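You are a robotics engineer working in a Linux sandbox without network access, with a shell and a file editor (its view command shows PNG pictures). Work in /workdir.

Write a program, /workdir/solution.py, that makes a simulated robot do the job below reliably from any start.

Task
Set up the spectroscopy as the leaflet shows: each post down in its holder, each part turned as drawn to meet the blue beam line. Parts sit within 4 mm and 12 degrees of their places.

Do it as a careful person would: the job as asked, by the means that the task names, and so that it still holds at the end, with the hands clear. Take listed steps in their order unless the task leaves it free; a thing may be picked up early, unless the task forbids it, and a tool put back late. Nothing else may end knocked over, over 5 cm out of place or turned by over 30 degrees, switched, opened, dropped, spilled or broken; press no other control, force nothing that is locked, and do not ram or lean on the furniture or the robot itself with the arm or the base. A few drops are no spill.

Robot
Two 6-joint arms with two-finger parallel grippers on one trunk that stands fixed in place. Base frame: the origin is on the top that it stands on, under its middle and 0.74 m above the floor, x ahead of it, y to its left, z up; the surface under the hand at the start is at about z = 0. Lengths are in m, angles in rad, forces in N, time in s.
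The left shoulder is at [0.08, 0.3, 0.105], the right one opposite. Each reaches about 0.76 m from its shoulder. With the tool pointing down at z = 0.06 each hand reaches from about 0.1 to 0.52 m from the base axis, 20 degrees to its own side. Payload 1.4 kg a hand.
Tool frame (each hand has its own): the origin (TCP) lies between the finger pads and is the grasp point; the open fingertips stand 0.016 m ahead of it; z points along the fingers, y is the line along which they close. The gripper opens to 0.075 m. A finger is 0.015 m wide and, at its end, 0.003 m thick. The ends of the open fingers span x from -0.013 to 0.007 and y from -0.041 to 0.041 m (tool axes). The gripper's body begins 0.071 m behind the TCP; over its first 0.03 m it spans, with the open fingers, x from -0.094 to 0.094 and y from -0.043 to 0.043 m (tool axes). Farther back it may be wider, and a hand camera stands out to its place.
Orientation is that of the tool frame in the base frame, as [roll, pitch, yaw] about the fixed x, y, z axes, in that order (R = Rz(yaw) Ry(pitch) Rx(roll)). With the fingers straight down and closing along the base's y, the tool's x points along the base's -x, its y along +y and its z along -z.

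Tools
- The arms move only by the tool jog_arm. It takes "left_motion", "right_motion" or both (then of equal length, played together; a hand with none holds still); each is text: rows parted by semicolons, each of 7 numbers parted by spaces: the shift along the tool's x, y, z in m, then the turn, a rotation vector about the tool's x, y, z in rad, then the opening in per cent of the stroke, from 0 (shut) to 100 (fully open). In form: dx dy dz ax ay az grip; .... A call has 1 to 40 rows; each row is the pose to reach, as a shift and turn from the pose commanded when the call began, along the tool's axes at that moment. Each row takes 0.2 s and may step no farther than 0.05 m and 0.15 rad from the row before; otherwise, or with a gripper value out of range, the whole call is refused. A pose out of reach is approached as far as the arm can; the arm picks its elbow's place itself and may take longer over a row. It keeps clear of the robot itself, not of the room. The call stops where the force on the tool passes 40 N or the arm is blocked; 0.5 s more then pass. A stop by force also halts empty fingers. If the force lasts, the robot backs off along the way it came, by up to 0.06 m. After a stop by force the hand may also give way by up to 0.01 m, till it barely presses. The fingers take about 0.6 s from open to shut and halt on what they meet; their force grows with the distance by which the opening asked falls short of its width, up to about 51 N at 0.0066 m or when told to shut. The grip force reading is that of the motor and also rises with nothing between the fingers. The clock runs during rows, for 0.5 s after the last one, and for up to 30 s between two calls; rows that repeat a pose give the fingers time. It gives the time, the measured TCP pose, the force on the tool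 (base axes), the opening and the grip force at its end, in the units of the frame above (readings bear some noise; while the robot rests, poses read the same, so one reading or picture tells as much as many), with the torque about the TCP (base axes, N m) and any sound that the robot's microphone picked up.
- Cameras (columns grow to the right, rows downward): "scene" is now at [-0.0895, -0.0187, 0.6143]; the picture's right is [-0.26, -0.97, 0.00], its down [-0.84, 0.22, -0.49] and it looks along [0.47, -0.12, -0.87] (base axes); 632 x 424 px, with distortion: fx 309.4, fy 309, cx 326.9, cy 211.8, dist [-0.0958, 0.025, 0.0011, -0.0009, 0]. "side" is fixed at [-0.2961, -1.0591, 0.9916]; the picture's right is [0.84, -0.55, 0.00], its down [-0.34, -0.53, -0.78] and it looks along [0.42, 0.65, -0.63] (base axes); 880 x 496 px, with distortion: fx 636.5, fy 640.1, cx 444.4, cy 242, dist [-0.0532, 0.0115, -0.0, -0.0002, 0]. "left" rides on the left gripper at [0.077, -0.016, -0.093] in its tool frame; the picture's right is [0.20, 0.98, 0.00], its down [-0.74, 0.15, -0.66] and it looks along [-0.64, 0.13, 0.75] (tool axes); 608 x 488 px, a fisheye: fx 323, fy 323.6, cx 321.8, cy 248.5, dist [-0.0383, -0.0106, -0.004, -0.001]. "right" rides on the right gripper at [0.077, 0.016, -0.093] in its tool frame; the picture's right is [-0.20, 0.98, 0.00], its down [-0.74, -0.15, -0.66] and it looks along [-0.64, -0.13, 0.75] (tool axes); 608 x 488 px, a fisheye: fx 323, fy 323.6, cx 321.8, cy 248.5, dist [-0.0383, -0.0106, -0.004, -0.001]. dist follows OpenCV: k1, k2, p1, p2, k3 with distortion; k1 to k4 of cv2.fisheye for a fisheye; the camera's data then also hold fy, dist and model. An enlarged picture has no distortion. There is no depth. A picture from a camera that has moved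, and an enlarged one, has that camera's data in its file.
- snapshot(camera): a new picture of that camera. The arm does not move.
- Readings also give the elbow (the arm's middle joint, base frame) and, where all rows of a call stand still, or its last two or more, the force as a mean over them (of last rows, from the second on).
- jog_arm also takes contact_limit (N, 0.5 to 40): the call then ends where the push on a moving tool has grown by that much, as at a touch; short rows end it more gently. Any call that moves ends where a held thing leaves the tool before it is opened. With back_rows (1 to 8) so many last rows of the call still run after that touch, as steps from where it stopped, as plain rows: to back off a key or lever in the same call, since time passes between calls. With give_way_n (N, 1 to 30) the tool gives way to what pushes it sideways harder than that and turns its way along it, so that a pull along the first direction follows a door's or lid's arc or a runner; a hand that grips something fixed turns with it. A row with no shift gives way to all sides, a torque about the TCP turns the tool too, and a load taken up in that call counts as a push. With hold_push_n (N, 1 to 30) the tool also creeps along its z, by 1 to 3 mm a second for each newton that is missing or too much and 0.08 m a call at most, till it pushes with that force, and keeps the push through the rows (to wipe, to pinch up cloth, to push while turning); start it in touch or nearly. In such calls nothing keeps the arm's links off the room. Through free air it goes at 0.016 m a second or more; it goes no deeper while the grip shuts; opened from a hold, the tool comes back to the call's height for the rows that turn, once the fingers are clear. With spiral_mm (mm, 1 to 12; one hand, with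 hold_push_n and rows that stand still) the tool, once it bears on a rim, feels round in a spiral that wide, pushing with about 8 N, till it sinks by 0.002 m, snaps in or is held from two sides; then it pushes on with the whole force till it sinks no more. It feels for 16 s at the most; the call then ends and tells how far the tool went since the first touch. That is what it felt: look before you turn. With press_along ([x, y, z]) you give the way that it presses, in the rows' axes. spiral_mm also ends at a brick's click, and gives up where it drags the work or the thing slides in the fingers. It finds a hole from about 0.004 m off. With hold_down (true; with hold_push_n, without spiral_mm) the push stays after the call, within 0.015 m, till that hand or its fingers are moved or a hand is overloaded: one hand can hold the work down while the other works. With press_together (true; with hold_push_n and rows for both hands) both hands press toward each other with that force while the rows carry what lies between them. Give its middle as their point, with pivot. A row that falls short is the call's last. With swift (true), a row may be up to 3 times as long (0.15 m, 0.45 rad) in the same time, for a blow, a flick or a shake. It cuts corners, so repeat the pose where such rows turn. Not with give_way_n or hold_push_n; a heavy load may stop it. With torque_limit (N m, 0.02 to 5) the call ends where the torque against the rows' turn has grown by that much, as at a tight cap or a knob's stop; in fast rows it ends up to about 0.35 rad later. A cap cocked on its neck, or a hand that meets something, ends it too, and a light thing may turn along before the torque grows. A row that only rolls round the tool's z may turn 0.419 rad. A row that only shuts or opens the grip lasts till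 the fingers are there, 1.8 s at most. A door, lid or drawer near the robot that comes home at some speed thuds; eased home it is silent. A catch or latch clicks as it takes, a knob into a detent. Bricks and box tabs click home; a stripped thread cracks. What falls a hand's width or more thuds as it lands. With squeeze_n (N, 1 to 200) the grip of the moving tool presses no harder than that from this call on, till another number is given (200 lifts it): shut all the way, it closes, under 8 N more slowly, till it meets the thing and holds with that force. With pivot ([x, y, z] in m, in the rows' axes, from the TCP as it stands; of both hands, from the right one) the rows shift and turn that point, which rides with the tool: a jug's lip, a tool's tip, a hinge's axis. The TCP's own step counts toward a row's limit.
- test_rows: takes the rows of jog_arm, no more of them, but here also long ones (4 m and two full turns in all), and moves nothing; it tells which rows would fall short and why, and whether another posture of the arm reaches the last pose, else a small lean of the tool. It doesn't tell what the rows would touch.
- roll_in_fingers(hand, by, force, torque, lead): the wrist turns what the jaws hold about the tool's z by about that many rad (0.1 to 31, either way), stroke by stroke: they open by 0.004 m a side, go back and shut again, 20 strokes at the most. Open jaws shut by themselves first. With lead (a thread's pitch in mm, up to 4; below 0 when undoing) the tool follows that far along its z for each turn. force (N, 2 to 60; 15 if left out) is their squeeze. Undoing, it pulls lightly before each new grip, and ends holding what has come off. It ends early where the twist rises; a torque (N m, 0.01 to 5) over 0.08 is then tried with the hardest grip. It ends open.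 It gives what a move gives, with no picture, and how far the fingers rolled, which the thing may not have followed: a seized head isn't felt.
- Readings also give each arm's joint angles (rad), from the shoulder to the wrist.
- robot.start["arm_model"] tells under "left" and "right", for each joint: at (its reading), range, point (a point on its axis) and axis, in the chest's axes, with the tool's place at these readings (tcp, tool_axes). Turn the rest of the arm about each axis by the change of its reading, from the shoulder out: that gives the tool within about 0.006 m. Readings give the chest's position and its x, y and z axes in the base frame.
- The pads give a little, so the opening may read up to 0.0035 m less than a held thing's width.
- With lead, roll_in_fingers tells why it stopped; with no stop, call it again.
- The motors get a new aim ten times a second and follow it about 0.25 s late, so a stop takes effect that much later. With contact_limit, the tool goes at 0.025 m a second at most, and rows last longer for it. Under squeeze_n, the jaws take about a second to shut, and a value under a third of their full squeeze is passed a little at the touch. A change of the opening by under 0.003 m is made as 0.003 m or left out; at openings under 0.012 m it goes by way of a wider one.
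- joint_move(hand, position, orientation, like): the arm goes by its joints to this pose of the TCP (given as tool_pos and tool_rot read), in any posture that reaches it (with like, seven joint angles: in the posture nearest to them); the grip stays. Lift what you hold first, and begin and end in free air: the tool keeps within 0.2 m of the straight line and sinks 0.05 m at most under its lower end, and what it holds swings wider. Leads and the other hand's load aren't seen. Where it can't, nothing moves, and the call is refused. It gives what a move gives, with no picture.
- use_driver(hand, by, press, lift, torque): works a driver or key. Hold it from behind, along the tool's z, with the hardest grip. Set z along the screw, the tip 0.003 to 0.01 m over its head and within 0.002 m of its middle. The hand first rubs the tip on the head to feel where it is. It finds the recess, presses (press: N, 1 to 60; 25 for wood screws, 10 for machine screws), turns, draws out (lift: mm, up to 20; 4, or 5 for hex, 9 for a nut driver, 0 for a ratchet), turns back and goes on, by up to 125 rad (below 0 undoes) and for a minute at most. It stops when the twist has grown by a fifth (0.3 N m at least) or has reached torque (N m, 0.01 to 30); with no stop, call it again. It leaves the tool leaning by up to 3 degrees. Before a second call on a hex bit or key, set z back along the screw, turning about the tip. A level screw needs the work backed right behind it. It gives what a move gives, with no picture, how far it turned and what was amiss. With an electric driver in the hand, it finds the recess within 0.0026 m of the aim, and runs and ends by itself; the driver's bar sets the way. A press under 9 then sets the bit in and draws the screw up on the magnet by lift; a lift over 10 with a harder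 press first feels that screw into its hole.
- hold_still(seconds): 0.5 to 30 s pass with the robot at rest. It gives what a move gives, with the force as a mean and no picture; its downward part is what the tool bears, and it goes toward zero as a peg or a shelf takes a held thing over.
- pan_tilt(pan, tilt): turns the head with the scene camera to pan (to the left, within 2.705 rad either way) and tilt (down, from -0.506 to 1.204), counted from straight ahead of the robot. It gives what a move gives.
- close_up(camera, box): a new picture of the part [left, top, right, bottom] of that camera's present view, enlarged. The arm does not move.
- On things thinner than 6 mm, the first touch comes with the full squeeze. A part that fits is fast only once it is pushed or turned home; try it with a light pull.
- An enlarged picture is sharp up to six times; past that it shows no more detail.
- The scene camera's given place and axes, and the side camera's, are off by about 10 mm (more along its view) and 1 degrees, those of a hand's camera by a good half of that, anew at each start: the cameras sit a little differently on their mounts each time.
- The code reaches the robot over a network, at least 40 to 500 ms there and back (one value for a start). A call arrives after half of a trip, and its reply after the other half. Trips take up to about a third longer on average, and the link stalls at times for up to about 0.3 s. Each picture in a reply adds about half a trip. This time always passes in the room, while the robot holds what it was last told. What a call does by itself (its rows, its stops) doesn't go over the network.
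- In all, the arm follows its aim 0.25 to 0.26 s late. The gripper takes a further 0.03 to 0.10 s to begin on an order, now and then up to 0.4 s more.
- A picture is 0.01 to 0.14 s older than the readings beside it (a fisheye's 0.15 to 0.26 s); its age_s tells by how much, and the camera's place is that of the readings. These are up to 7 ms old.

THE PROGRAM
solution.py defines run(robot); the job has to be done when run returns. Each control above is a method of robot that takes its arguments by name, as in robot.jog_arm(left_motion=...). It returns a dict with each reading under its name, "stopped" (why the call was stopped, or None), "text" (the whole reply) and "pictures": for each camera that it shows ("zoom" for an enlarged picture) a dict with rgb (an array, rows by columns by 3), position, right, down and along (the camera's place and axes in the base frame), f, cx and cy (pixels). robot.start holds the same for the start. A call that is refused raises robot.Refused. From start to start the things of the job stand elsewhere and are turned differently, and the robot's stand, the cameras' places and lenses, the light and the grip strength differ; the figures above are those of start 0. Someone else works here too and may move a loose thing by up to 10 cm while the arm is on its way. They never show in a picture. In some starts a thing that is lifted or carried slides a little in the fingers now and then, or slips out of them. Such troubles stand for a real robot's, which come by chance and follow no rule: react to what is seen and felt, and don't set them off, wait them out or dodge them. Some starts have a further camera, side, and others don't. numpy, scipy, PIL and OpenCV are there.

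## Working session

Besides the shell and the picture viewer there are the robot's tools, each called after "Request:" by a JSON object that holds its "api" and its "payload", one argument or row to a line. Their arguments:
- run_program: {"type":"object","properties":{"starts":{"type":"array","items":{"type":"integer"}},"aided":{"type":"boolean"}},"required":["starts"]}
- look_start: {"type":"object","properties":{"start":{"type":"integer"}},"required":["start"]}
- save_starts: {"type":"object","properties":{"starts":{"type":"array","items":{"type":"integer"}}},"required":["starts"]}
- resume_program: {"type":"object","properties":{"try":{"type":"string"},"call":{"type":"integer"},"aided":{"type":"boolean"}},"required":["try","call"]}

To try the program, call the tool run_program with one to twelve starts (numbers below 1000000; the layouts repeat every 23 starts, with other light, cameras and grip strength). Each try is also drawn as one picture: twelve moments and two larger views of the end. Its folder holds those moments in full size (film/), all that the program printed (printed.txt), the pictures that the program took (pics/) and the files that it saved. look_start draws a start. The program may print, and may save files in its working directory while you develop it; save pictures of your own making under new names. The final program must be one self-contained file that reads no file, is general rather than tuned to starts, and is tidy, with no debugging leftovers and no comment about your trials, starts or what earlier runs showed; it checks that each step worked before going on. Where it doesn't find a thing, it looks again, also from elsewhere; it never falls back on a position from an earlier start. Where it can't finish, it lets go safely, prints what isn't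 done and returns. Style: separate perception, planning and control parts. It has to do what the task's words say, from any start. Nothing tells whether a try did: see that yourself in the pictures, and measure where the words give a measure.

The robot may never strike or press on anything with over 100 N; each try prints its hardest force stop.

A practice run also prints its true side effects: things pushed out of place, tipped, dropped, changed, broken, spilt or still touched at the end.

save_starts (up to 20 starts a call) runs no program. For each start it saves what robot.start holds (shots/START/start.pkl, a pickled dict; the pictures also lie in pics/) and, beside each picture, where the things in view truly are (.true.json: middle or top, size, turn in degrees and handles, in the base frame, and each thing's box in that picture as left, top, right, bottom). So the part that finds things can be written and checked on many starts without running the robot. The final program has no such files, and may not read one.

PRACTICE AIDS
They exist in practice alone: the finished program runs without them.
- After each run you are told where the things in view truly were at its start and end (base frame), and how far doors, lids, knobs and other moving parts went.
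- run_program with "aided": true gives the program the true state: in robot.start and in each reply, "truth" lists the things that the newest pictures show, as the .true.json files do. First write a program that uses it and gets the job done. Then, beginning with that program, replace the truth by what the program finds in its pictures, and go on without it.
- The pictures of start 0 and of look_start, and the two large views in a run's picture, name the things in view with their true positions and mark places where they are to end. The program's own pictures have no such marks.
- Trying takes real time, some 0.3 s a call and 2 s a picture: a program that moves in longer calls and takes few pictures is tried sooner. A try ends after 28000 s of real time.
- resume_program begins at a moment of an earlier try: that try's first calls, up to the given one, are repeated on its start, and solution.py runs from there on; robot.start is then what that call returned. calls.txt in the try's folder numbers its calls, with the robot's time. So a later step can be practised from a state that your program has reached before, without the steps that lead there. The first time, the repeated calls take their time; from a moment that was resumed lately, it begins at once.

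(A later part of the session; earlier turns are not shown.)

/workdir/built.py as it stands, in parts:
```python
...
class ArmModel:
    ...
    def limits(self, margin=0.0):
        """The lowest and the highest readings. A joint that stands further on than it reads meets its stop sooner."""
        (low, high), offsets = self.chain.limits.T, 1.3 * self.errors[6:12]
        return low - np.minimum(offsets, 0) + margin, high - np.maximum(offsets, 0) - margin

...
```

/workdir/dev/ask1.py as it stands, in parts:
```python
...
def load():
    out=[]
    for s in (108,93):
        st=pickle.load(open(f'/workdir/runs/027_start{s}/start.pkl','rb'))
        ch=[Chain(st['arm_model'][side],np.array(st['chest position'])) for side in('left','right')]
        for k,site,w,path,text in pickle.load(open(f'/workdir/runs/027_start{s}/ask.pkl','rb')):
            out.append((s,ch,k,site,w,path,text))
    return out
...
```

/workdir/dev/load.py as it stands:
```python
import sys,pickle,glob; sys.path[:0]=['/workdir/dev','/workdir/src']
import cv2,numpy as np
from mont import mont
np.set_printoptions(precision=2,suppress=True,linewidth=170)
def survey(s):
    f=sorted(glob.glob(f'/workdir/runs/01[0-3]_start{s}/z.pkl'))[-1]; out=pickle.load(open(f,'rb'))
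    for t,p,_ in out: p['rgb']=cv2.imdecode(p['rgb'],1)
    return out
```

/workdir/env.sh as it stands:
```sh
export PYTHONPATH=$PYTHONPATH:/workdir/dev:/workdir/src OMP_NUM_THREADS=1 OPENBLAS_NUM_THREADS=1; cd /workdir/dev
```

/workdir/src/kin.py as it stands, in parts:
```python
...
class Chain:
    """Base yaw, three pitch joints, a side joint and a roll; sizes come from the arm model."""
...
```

```bash
cd /workdir; cp built_034.py solution.py; L=runs/038_start185/log.txt; n=$(grep -n "no free path" $L | head -1 | cut -d: -f1); echo $n; sed -n "$((n-70)),$((n+25))p" $L | cut -c1-210
```

```text
485
[ 713  846] INJECT 9 False
[ 715  848]    mv r 2 d 0.0 err [0.  0.  0.1] [ 0. -0. -0.] F [ 1.  -0.2  0.1] w 19.6   
[ 716  849]    mv r 1 d 0.0 err [0.  0.  0.1] [ 0. -0. -0.] F [ 0.8 -0.1 -0.2] w 19.6   
[ 718  849] slid 0.5780330248708113 0.0196 [  -5.8   -0.1   -4.5   -6.7 -838.4  -27.1]
[ 718  849] PRINT the cube slid in the fingers
[ 718  849] PLAN cube inf 
[ 719  849] PLAN cube inf 
[ 724  849]    route 17 lack 3.8
[ 730  862]    mv r 30 d 281.6 err [ 2.2 -0.2 -1.1] [-0.5 -1.5  0.2] F [ 2.6 -1.   0.4] w 19.6   
[ 732  864]    mv r 12 d 34.3 err [ 3.  -0.1  8.6] [-1.9 -4.4 -0.3] F [ 0.2 -0.8 -0.3] w 19.6  !! stopped in row 6 (right hand): the arm was blocked; the commanded pose is now the measured one | ['right hand ou
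[ 733  865]    mv r 2 d 0.0 err [-0.   0.  -0.1] [-0.   0.  -0.1] F [-0.3 -0.4  0.1] w 19.6   
[ 734  866]    mv r 1 d 0.0 err [-0.  -0.1 -0.1] [-0.   0.  -0.1] F [-0.4 -0.2 -0.3] w 19.6   
[ 736  869]    mv r 9 d 9.1 err [ 3.1 -1.4  9.1] [ 0.7 -0.1 -0.7] F [ 1.9 -3.5  6.6] w 19.6   
[ 738  869]   inhand 0.53 0.53 [-0.7  0.1  0.5] [-0.  -0.2  0.1] v048_held
[ 742  874]    mv r 12 d 30.9 err [ 1.8 -3.  32.3] [ 0.9  2.4 -0.2] F [ 0.9 -3.2 12.6] w 19.6   
[ 743  874]   inhand 0.52 0.52 [-0.  0.  0.] [0. 0. 0.] v049_held
[ 746  877]    mv r 8 d 0.0 err [ 2.1 -3.1 32.7] [ 0.5  2.8 -0.3] F [ 2.2 -6.4 15.4] w 19.5   
[ 749  880]    mv r 9 d 9.3 err [ 2.7 -3.3 42.5] [ 0.8  3.1 -0.3] F [-2.1 -1.7 12.6] w 19.6   
[ 749  880]  down to -2.5 [ 0.2 -2.6 41. ] [ 0.7  3.1 -0.3] F [-2.1 -1.7 12.6]
[ 750  881]    mv r 1 d 42.7 err [ 1.5 -0.6  1.8] [-0.5 -0.1 -0.1] F [ 1.6 -0.9  2.9] w 19.6  !! None | ['right hand out of reach, approached as far as the arm can: row 1 (row 1: joint 4 at its end (1 is at the
[ 751  882]    mv r 2 d 0.0 err [-0.7  0.7  0.2] [ 0.1  0.1 -0. ] F [ 0.4 -0.6  3.7] w 29.6   
[ 752  885]    mv r 16 d 57.0 err [-42.3  29.9  37.5] [ 6.2 12.4 -0.1] F [ 2.   0.3 -0.2] w 29.6  !! stopped in row 8 (right hand): the arm was blocked; the commanded pose is now the measured one | ['stops so f
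[ 753  885]   line 0 [12  0  0  0  0  0  0  0  0  0  0  0]
[ 753  885]   registered [-4.9  3.4  0.8] 1
[ 754  885]   update cube 0.03 sight 0.70 [-6.2  1.8  0.8] [ 0.2 -0.1 -0. ] at [ 155.5 -277.    11. ] v050_cube
[ 754  885] PRINT the cube is not where it was
[ 755  885]    refused (row 3: joint 4 at its end (1 is at the shoulder); short by 0.005 m and 0.07 rad; another 
[ 756  885]    refused (row 3: joint 4 at its end (1 is at the shoulder); short by 0.005 m and 0.07 rad; another 
[ 756  885]    refused (row 2: joint 4 at its end (1 is at the shoulder); short by 0.005 m and 0.052 rad; another
[ 757  885]    refused (row 2: joint 4 at its end (1 is at the shoulder); short by 0.004 m and 0.07 rad; another 
[ 757  885]    refused (row 2: joint 4 at its end (1 is at the shoulder); short by 0.01 m and 0.105 rad; another 
[ 758  885]    refused (row 2: joint 4 at its end (1 is at the shoulder); short by 0.01 m and 0.122 rad; another 
[ 758  885]    refused (row 2: joint 4 at its end (1 is at the shoulder); short by 0.013 m and 0.122 rad; another
[ 759  885]    refused (row 2: joint 4 at its end (1 is at the shoulder); short by 0.005 m and 0.07 rad; another 
[ 759  885]    refused (row 2: joint 4 at its end (1 is at the shoulder); short by 0.005 m and 0.07 rad; another 
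[ 760  885]    refused (row 2: joint 4 at its end (1 is at the shoulder); short by 0.007 m and 0.07 rad; another 
[ 760  885]    refused (row 2: joint 4 at its end (1 is at the shoulder); short by 0.004 m and 0.07 rad; another 
[ 761  885]    refused (row 2: joint 4 at its end (1 is at the shoulder); short by 0.004 m and 0.052 rad; another
[ 761  885]    refused (row 2: joint 4 at its end (1 is at the shoulder); short by 0.005 m and 0.07 rad; another 
[ 762  885]    refused (row 2: joint 4 at its end (1 is at the shoulder); short by 0.009 m and 0.122 rad; another
[ 762  885]    refused (row 2: joint 4 at its end (1 is at the shoulder); short by 0.005 m and 0.07 rad; another 
[ 763  885]    refused (row 2: joint 4 at its end (1 is at the shoulder); short by 0.011 m and 0.122 rad; another
[ 763  885]    refused (row 2: joint 4 at its end (1 is at the shoulder); short by 0.01 m and 0.105 rad; another 
[ 764  885]    refused (row 2: joint 4 at its end (1 is at the shoulder); short by 0.005 m and 0.07 rad; another 
[ 764  885]    refused (row 2: joint 4 at its end (1 is at the shoulder); short by 0.014 m and 0.175 rad; another
[ 765  885]    refused (row 2: joint 4 at its end (1 is at the shoulder); short by 0.004 m and 0.052 rad; another
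[ 765  885]    refused (row 2: joint 4 at its end (1 is at the shoulder); short by 0.005 m and 0.07 rad; another 
[ 766  885]    refused (row 2: joint 4 at its end (1 is at the shoulder); short by 0.005 m and 0.07 rad; another 
[ 767  885]    refused (row 2: joint 4 at its end (1 is at the shoulder); short by 0.016 m and 0.175 rad; another
[ 767  885]    refused (row 2: joint 4 at its end (1 is at the shoulder); short by 0.004 m and 0.052 rad; another
[ 768  885]    refused (row 2: joint 4 at its end (1 is at the shoulder); short by 0.005 m and 0.07 rad; another 
[ 768  885]    refused (row 2: joint 4 at its end (1 is at the shoulder); short by 0.006 m and 0.087 rad; another
[ 768  885]    refused (row 2: joint 4 at its end (1 is at the shoulder); short by 0.005 m and 0.07 rad; another 
[ 769  885]    refused (row 2: joint 4 at its end (1 is at the shoulder); short by 0.004 m and 0.052 rad; another
[ 770  885]    refused (row 2: joint 4 at its end (1 is at the shoulder); short by 0.005 m and 0.07 rad; another 
[ 770  885]    refused (row 2: joint 4 at its end (1 is at the shoulder); short by 0.013 m and 0.087 rad; another
[ 771  885]    refused (row 2: joint 4 at its end (1 is at the shoulder); short by 0.005 m and 0.087 rad; another
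[ 771  885]    refused (row 2: joint 4 at its end (1 is at the shoulder); short by 0.005 m and 0.07 rad; another 
[ 772  885]    refused (row 2: joint 4 at its end (1 is at the shoulder); short by 0.004 m and 0.052 rad; another
[ 772  885]    refused (row 2: joint 4 at its end (1 is at the shoulder); short by 0.005 m and 0.07 rad; another 
[ 773  885]    refused (row 2: joint 4 at its end (1 is at the shoulder); short by 0.005 m and 0.07 rad; another 
[ 773  885]    refused (row 2: joint 4 at its end (1 is at the shoulder); short by 0.004 m and 0.052 rad; another
[ 774  885]    refused (row 2: joint 4 at its end (1 is at the shoulder); short by 0.005 m and 0.07 rad; another 
[ 774  885]    refused (row 2: joint 4 at its end (1 is at the shoulder); short by 0.014 m and 0.14 rad; another 
[ 775  885]    refused (row 2: joint 4 at its end (1 is at the shoulder); short by 0.003 m and 0.052 rad; another
[ 776  885]    refused (row 2: joint 4 at its end (1 is at the shoulder); short by 0.005 m and 0.07 rad; another 
[ 776  885]    refused (row 2: joint 4 at its end (1 is at the shoulder); short by 0.007 m and 0.087 rad; another
[ 777  885]    refused (row 2: joint 4 at its end (1 is at the shoulder); short by 0.009 m and 0.07 rad; another 
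[ 777  885]    refused (row 2: joint 4 at its end (1 is at the shoulder); short by 0.005 m and 0.07 rad; another 
[ 777  885]    route 176 lack 10.1
[ 777  885] PRINT there is no free path
[ 778  885] PLAN cell 10.0 L w25/33/41 lean 15/15 goal
[ 779  910]    mv l 2 d 0.0 err [-2.7  1.6  6.7] [-0.3 -1.3  0.6] F [ 0.6  0.6 -0.2] w 33.5   
[ 780  910]    refused (row 3: joint 4 at its end (1 is at the shoulder); short by 0.005 m and 0.07 rad; another 
[ 780  910]    refused (row 3: joint 4 at its end (1 is at the shoulder); short by 0.005 m and 0.07 rad; another 
[ 781  910]    refused (row 2: joint 4 at its end (1 is at the shoulder); short by 0.005 m and 0.052 rad; another
[ 781  910]    refused (row 2: joint 4 at its end (1 is at the shoulder); short by 0.004 m and 0.07 rad; another 
[ 782  910]    refused (row 2: joint 4 at its end (1 is at the shoulder); short by 0.01 m and 0.105 rad; another 
[ 782  910]    refused (row 2: joint 4 at its end (1 is at the shoulder); short by 0.01 m and 0.122 rad; another 
[ 783  910]    refused (row 2: joint 4 at its end (1 is at the shoulder); short by 0.013 m and 0.122 rad; another
[ 783  910]    refused (row 2: joint 4 at its end (1 is at the shoulder); short by 0.005 m and 0.07 rad; another 
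[ 784  910]    refused (row 2: joint 4 at its end (1 is at the shoulder); short by 0.005 m and 0.07 rad; another 
[ 784  910]    refused (row 2: joint 4 at its end (1 is at the shoulder); short by 0.005 m and 0.07 rad; another 
[ 785  910]    refused (row 2: joint 4 at its end (1 is at the shoulder); short by 0.007 m and 0.105 rad; another
[ 786  910]    refused (row 2: joint 4 at its end (1 is at the shoulder); short by 0.004 m and 0.052 rad; another
[ 786  910]    refused (row 2: joint 4 at its end (1 is at the shoulder); short by 0.006 m and 0.087 rad; another
[ 787  910]    refused (row 2: joint 4 at its end (1 is at the shoulder); short by 0.019 m and 0.244 rad; another
[ 787  910]    refused (row 2: joint 4 at its end (1 is at the shoulder); short by 0.004 m and 0.052 rad; another
[ 788  910]    refused (row 2: joint 4 at its end (1 is at the shoulder); short by 0.004 m and 0.07 rad; another 
[ 789  910]    refused (row 2: joint 4 at its end (1 is at the shoulder); short by 0.005 m and 0.07 rad; another 
[ 789  910]    refused (row 2: joint 4 at its end (1 is at the shoulder); short by 0.004 m and 0.052 rad; another
[ 790  910]    refused (row 2: joint 4 at its end (1 is at the shoulder); short by 0.005 m and 0.07 rad; another 
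[ 790  910]    refused (row 2: joint 4 at its end (1 is at the shoulder); short by 0.009 m and 0.105 rad; another
[ 791  910]    refused (row 2: joint 4 at its end (1 is at the shoulder); short by 0.007 m and 0.105 rad; another
[ 791  910]    refused (row 2: joint 4 at its end (1 is at the shoulder); short by 0.005 m and 0.07 rad; another 
[ 792  910]    refused (row 2: joint 4 at its end (1 is at the shoulder); short by 0.006 m and 0.087 rad; another
```

View /workdir/runs/038_start185/film.png

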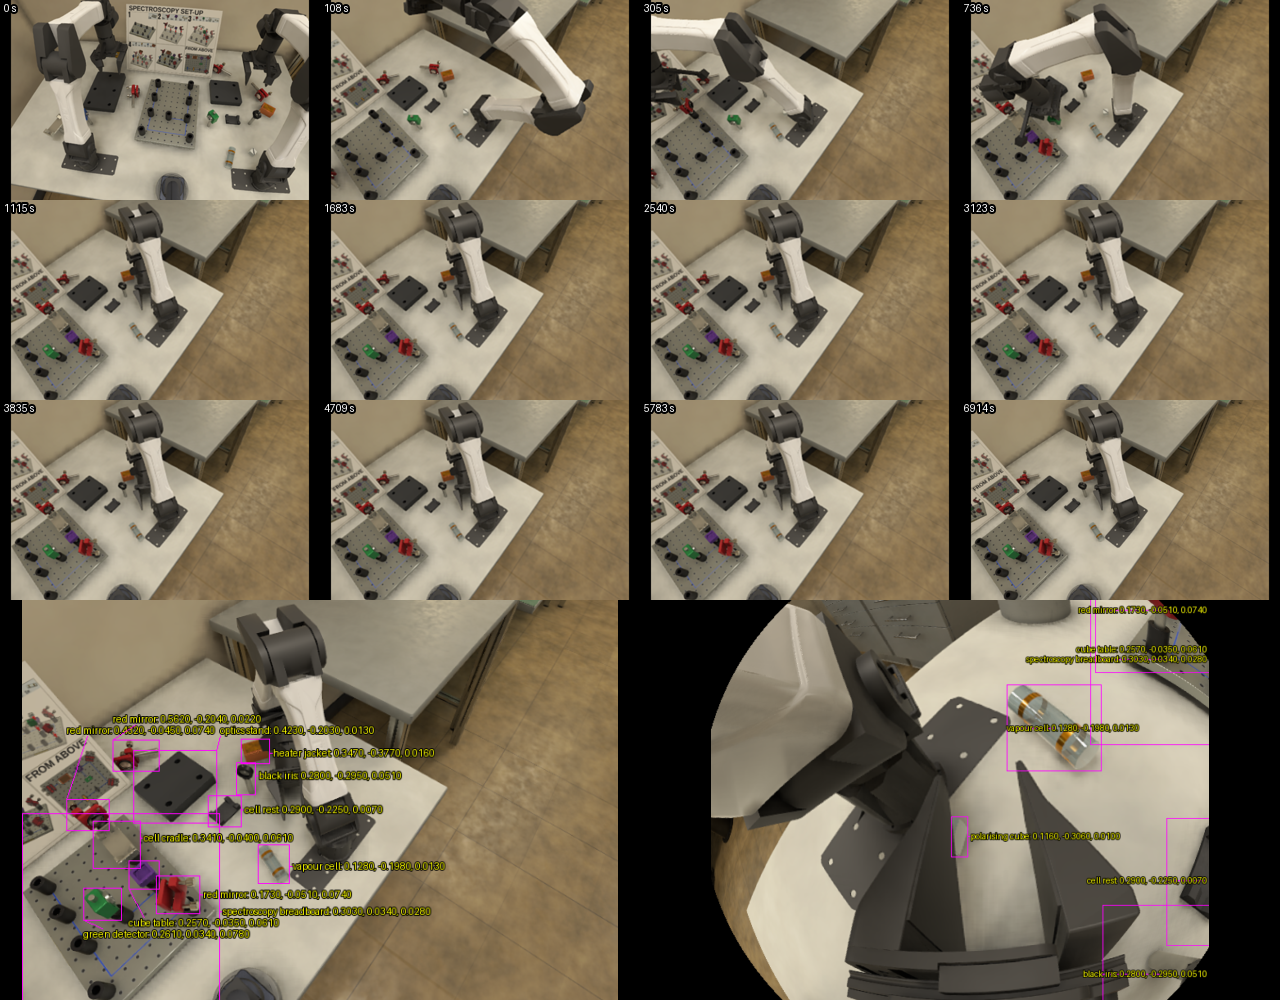

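```bash
cd /workdir; . ./env.sh; L=../runs/038_start185/log.txt; sed -n '392,415p' $L | cut -c1-200; echo; sed -n '424p;435p;437p' $L | cut -c1-900; cat ../src/kin.py; python - <<'E'
from load import *
M=pickle.load(open('/workdir/runs/038_start185/moves.pkl','rb')); S=pickle.load(open('/workdir/runs/038_start185/start.pkl','rb'))
np.set_printoptions(precision=3)
R=[m for m in M if m[0]=='right']
for m in R[-13:]: print(len(m[3]),'aim',m[3][-1],'q',m[5])
from kin import *
c=Chain(S['arm_model']['right'],np.array(S['chest position'])); print(c.limits.T)
E
```

```text
[ 675  796]    mv r 13 d 38.0 err [0.5 1.2 2.5] [ 0.5 -0.5  0.2] F [0.6 1.3 1.1] w 48.4   
[ 676  796]   dots [ 0.3 -0.3  0.2] [ 0. -0.  0.]
[ 676  796]   update detector 0.62 sight 0.87 [ 0.1  0.5 -0.6] [-0.4  0.1  0.2] at [259.8  42.3  77.6] v044_detector
[ 678  796] PLAN cube 11.0 R w20/36/36 lean 15/15 table, R w20/36/36 lean 15/14 goal
[ 679  800]    mv r 2 d 0.0 err [-0.3  0.1  0. ] [-0.  -0.1  0.1] F [0.9 0.8 1.7] w 36.4   
[ 684  810]    mv r 30 d 321.6 err [-0.8  1.2  0.2] [ 0.4 -0.9  0.2] F [ 2.6 -1.7  0.8] w 36.4   
[ 685  812]    mv r 5 d 0.0 err [-1.4  1.7 -0.4] [ 0.4  0.2 -0.1] F [-1.9 -1.5 -1.8] w 36.4   
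[ 686  812]   line 0 [ 66 -24   0   0   0   0   0   0   0   0   0   0]
[ 686  812]   registered [-1.2  0.5  0.5] 2
[ 686  812]   update cube 0.66 sight 0.97 [-0.2 -0.4  0. ] [-0.2  0.4 -0. ] at [ 161.6 -279.2   10.2] v045_cube
[ 688  816]    mv r 10 d 21.2 err [ 1.9 -1.2  0.6] [-0.  -0.3  0.2] F [ 0.4 -1.2  0.7] w 36.4   
[ 690  819]    mv r 8 d 0.0 err [ 1.5 -1.1  0.5] [-0.2 -0.4  0.1] F [ 1.6 -0.9  0.2] w 36.4   
[ 690  819]   line 0 [ 64 -26   0   0   0   0   0   0   0   0   0   0]
[ 690  819]   registered [-0.5  0.1  0.2] 2
[ 690  819]   update cube 0.64 sight 0.97 [-0.1 -0.2 -0.2] [-0.3  0.2 -0.1] at [ 161.5 -279.3   10. ] v046_cube
[ 692  824]    mv r 15 d 39.1 err [-1.   0.2  0.2] [0.1 0.2 0.1] F [ 0.5  0.9 -0.6] w 36.4   
[ 694  826]    mv r 2 d 0.0 err [ 0.  -0.   0.1] [ 0. -0.  0.] F [ 0.1 -0.2  0.2] w 19.6   
[ 695  828]    mv r 1 d 0.0 err [ 0.  -0.   0.1] [ 0. -0.  0.] F [-0.3  0.7 -0.9] w 19.6   
[ 695  828]  closed cube width 19.6 of 20.0 [-1.1  0.2  0.2] [0.1 0.3 0.1]
[ 698  831]    mv r 13 d 29.6 err [ 0.8 -0.8 -0.9] [-0.2  0.  -0.2] F [-0.2 -0.9 -1.6] w 19.6   
[ 700  831]   inhand 0.60 0.60 [-1.2 -0.4 -0.8] [-0.2  0.6 -0. ] v047_held
[ 710  843]    mv r 30 d 301.4 err [1.4 1.1 0.4] [0.2 0.1 0. ] F [-1.3 -0.6  1.1] w 19.6   
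[ 712  846]    mv r 8 d 14.1 err [-1.5  0.3 -2.4] [ 0.3  0.5 -0.1] F [ 0.5 -0.7 -1. ] w 19.6   
[ 713  846] INJECT 9 False

[ 732  864]    mv r 12 d 34.3 err [ 3.  -0.1  8.6] [-1.9 -4.4 -0.3] F [ 0.2 -0.8 -0.3] w 19.6  !! stopped in row 6 (right hand): the arm was blocked; the commanded pose is now the measured one | ['right hand out of reach, approached as far as the arm can: row 6 (row 6: joint 4 at its end (1 is at the shoulder); short by 0.004 m and 0.035 rad)', 'stops so far: 1', 'stopped in row 6 (right hand): the arm was blocked; the commanded pose is now the measured one'] 
[ 751  882]    mv r 2 d 0.0 err [-0.7  0.7  0.2] [ 0.1  0.1 -0. ] F [ 0.4 -0.6  3.7] w 29.6   
[ 753  885]   line 0 [12  0  0  0  0  0  0  0  0  0  0  0]
from geom import *
#--
# ======================================================================
# Kinematics of one arm
# ======================================================================

class Chain:
    """Base yaw, three pitch joints, a side joint and a roll; sizes come from the arm model."""

    def __init__(self, model, chest):
        used = [i for i, axis in enumerate(model["axis"]) if np.any(axis)]
        self.used = used
        self.at = np.array(model["at"], float)[used]
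        self.limits = np.array(model["range"], float)[used]
        self.points = np.array(model["point"], float)[used] + chest
        self.axes = unit(np.array(model["axis"], float)[used])
        left, _, right = np.linalg.svd(np.array(model["tool_axes"], float).T)
        self.tool = pose(np.array(model["tcp"]) + chest, left @ right)
        self.sense = float(np.sign(self.axes[0, 2]))
        self.base = self.points[0] * (1, 1, 0)
        p, roll_axis = self.points, self.tool[:3, 2]
        wrist = p[5] + roll_axis * np.dot(p[4] - p[5], roll_axis)
        self.shoulder = np.array([np.linalg.norm((p[1] - p[0])[:2]), p[1, 2]])
        self.lengths = [np.linalg.norm(b - a) for a, b in ((p[1], p[2]), (p[2], p[3]), (p[3], wrist))]
        self.crank = angle_between(p[2] - p[1], p[3] - p[2]) - self.at[2]
        self.wrist_in_tool = apply(inverse(self.tool), wrist)
        self.twists = np.zeros((6, 4, 4))
        self.twists[:, :3, :3] = np.cross(np.eye(3), self.axes[:, None])
        self.twists[:, :3, 3] = np.cross(self.points, self.axes)

    def forward(self, q):
        """Tool poses for joint angles (..., 6)."""
        moved = np.eye(4)
        for twist, angle in zip(self.twists, np.moveaxis(q - self.at, -1, 0)):
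            angle = angle[..., None, None]
            moved = moved @ (np.eye(4) + np.sin(angle) * twist + (1 - np.cos(angle)) * (twist @ twist))
        return moved @ self.tool

    def solve(self, tools, offsets=0.0):
        """Joint angles for tool poses (..., 4, 4), and how far they stay from a stretched or a folded arm."""
        tools = np.asarray(tools)
        along, across = tools[..., :3, 2], tools[..., :3, 0]
        wrist = tools[..., :3, 3] + tools[..., :3, :3] @ self.wrist_in_tool - self.base
        azimuth = np.arctan2(wrist[..., 1], wrist[..., 0])
        out = np.stack([np.cos(azimuth), np.sin(azimuth), 0 * azimuth], -1)
        normal = np.cross(Z, out)
        side = np.arcsin(np.clip((along * normal).sum(-1), -1, 1))
        pitch = np.arctan2((along * out).sum(-1), along[..., 2]) % (2 * np.pi)
        upper, fore, last = self.lengths
        r = np.hypot(wrist[..., 0], wrist[..., 1]) - last * np.sin(pitch) - self.shoulder[0]
        z = wrist[..., 2] - last * np.cos(pitch) - self.shoulder[1]
        cosine = (r * r + z * z - upper ** 2 - fore ** 2) / (2 * upper * fore)
        bend = np.arccos(np.clip(cosine, -1, 1))
        lift = np.arctan2(r, z) - np.arctan2(fore * np.sin(bend), upper + fore * np.cos(bend))
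        unrolled = np.cos(pitch)[..., None] * out - np.sin(pitch)[..., None] * Z
        roll = np.arctan2((np.cross(unrolled, across) * along).sum(-1), (unrolled * across).sum(-1))
        q = np.stack([self.sense * azimuth, lift, bend - self.crank, pitch - lift - bend + self.crank,
                      np.pi / 2 - self.sense * side, self.sense * roll], -1) - offsets
        margin = 2 * np.hypot(wrist[..., 0], wrist[..., 1]) - 0.07
        return q, np.minimum(margin, np.where(cosine < 1, bend - 0.25, 0.75 - cosine))

    def skeleton(self, q):
        """Shoulder, elbow, wrist joint and wrist centre for joint angles (..., 6)."""
        azimuth = self.sense * q[..., 0]
        out = np.stack([np.cos(azimuth), np.sin(azimuth), 0 * azimuth], -1)
        points = [self.base + self.shoulder[0] * out + self.shoulder[1] * Z]
        slopes = (q[..., 1], q[..., 1] + q[..., 2] + self.crank, q[..., 1:4].sum(-1))
        for length, slope in zip(self.lengths, slopes):
            points.append(points[-1] + length * (np.sin(slope)[..., None] * out + np.cos(slope)[..., None] * Z))
        return np.stack(points, -2)
1 aim [ 0.077  0.584  1.449  1.21   1.737 -1.489] q [ 0.077  0.584  1.449  1.21   1.737 -1.489]
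30 aim [-0.451  0.144  2.166  1.525  1.201  0.133] q [-0.447  0.132  2.165  1.512  1.198  0.131]
12 aim [-0.458  0.578  2.178  1.526  1.194  0.153] q [-0.457  0.485  2.179  1.534  1.187  0.153]
2 aim [-0.457  0.485  2.179  1.534  1.187  0.153] q [-0.458  0.485  2.179  1.533  1.186  0.153]
1 aim [-0.457  0.485  2.179  1.534  1.187  0.153] q [-0.459  0.485  2.179  1.533  1.187  0.153]
9 aim [-0.458  0.578  2.178  1.526  1.194  0.153] q [-0.467  0.562  2.162  1.566  1.186  0.144]
12 aim [-0.459  0.653  2.18   1.452  1.194  0.149] q [-0.469  0.589  2.155  1.585  1.201  0.152]
8 aim [-0.46   0.653  2.18   1.452  1.194  0.149] q [-0.47   0.587  2.154  1.588  1.203  0.161]
9 aim [-0.46   0.685  2.18   1.42   1.195  0.149] q [-0.469  0.593  2.15   1.593  1.203  0.159]
1 aim [-0.469  0.593  2.15   1.593  1.203  0.159] q [-0.469  0.585  2.143  1.601  1.204  0.166]
2 aim [-0.469  0.585  2.143  1.601  1.204  0.166] q [-0.468  0.583  2.148  1.6    1.203  0.166]
16 aim [-0.506  0.628  1.975  1.526  1.237  0.15 ] q [-0.483  0.581  2.159  1.624  1.218  0.169]
2 aim [-0.483  0.581  2.159  1.624  1.218  0.169] q [-0.483  0.578  2.165  1.612  1.218  0.169]
[[-2.583 -1.536  0.035 -1.536  0.035 -2.059]
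 [ 3.019  2.059  3.054  1.536  3.107  2.059]]
```

```bash
cd /workdir; . ./env.sh; PAD=2.2 python vw.py 038_start185 45 46 47 48 49; grep -h -A2 "INJECT" ../runs/038_start18[45]/log.txt | grep -v " mv" | head -0; grep -h "INJECT\|\] slid\|PRINT" ../runs/038_start184/log.txt ../runs/038_start175/log.txt | cut -c1-140; grep -h "INJECT\|\] slid\|PRINT" ../runs/038_start185/log.txt | grep -v "free path" | cut -c1-140
```

```text
[ 323  348] INJECT 1 False
[ 327  349] slid 0.4150171109228836 0.0506 [-0.2 -0.   0.4 -1.  -3.8 -2.6]
[ 327  349] PRINT the mirror slid in the fingers
[ 426  478] INJECT 3 True
[ 429  480] slid 0.15 0.0315 [ 3.   0.1 11.6 -0.  -0.  -0. ]
[ 429  480] PRINT the cube table slid in the fingers
[ 545  607] INJECT 5 False
[ 548  609] slid 0.5666841771625862 0.0397 [ -0.9  -0.3  25.6  27.8 -13.2  -7.2]
[ 554  618] PRINT the mirror slid in the fingers
[ 629  722] INJECT 7 False
[ 632  724] slid 0.5323881233086544 0.0504 [-0.1 -0.   0.1 -1.  -2.1 -2.1]
[ 632  724] PRINT the mirror slid in the fingers
[ 732  842] INJECT 9 False
[ 735  844] slid 0.3997424226334572 0.0508 [ -0.8  -0.3   0.6  11.6 -28.8   3.6]
[ 735  844] PRINT the mirror slid in the fingers
[ 823  936] INJECT 11 True
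[ 827  938] slid 0.15 0.0267 [ 8.2  0.   8.7  0.   0.  -0. ]
[ 837  947] PRINT the detector slid in the fingers
[1102 1215] INJECT 15 False
[1105 1217] slid 0.48464774506324315 0.0248 [  -0.1   -0.4   -0.1  441.1   -7.8 -117.1]
[1105 1217] PRINT the cell slid in the fingers
[1198 1320] INJECT 17 False
[1202 1322] slid 0.6484255637686519 0.0113 [-0.3 -0.4 -0.6  0.7  0.4 13.6]
[1202 1322] PRINT the iris slid in the fingers
[1351 1493] INJECT 19 True
[1353 1495] slid 0.15 0.0113 [ 5.7 -0.2 10.6  0.  -0.  -0. ]
[1353 1495] PRINT the collimator slid in the fingers
[1454 1614] INJECT 21 False
[1457 1616] slid 0.6542621022053909 0.0334 [-0.1 -0.2  0.3  6.5 10.1 12.6]
[1457 1616] PRINT the collimator slid in the fingers
[1564 1723] PRINT All parts are set up.
[ 592  624] PRINT the mirror slipped out of the fingers
[ 981 1052] slid 0.6669279263560165 0.0028 [  7.1  -0.5  28.7  -0.9   2.9 -32.4]
[ 987 1060] PRINT the iris slid in the fingers
[1299 1384] PRINT All parts are set up.
[ 238  254] INJECT 1 False
[ 243  257] slid 0.5422439891264517 0.0508 [ 2.4 -0.2  1.7  0.9 58.4  0.4]
[ 243  257] PRINT the mirror slid in the fingers
[ 341  387] INJECT 3 True
[ 346  391] slid 0.15 0.035 [ 3.  -0.3 11.6 -0.   0.  -0. ]
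[ 346  391] PRINT the cradle slid in the fingers
[ 439  518] INJECT 5 False
[ 443  521] slid 0.44379036512903325 0.0314 [ 0.6  0.4 -0.2 -7.6 -1.2 -7.1]
[ 443  521] PRINT the cube table slid in the fingers
[ 572  676] INJECT 7 False
[ 577  680] slid 0.5081609544668507 0.0508 [-0.6 -0.1  1.1 -2.6 -3.6 -2.1]
[ 577  680] PRINT the mirror slid in the fingers
[ 713  846] INJECT 9 False
[ 718  849] slid 0.5780330248708113 0.0196 [  -5.8   -0.1   -4.5   -6.7 -838.4  -27.1]
[ 718  849] PRINT the cube slid in the fingers
[ 754  885] PRINT the cube is not where it was
[6793 3450] PRINT Not done: front mirror, cube, cell, iris, waveplate, collimator, jacket
```

View /workdir/pics/a.png

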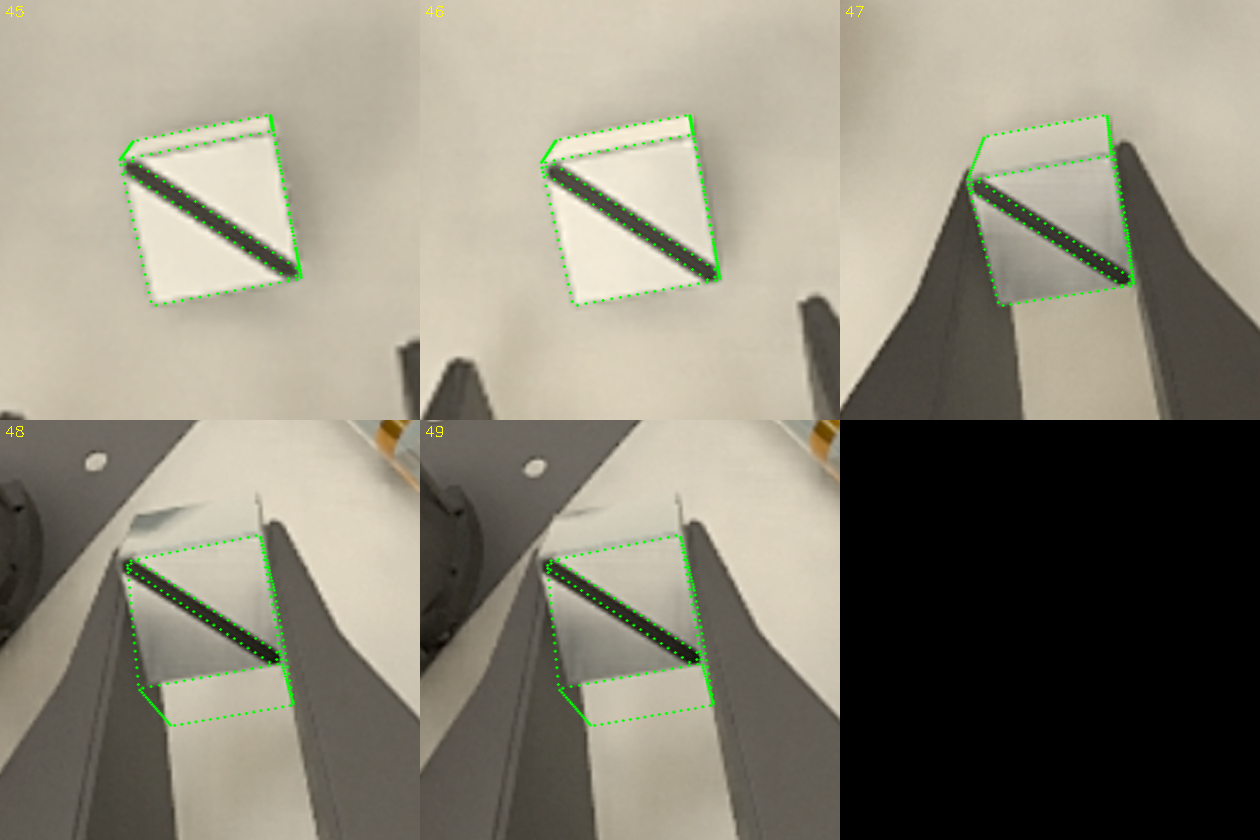

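```bash
cd /workdir; ls; cat env.sh; wc -l src/*.py
```

```text
built.py
built_034.py
dev
env.sh
pics
runs
shots
solution.py
src
src_bak10
src_bak11
src_bak12
src_bak13
src_bak14
src_bak15
src_bak7
src_bak8
src_bak9
src_old
start0
export PYTHONPATH=$PYTHONPATH:/workdir/dev:/workdir/src OMP_NUM_THREADS=1 OPENBLAS_NUM_THREADS=1; cd /workdir/dev
   217 src/arm.py
    87 src/body.py
   115 src/calib.py
   149 src/fit.py
   139 src/geom.py
    43 src/goals.py
   266 src/hands.py
   182 src/job.py
    70 src/kin.py
   198 src/parts.py
   308 src/plan.py
   320 src/scout.py
   102 src/search.py
   181 src/shape.py
   153 src/space.py
   175 src/view.py
   358 src/world.py
  3063 total
```

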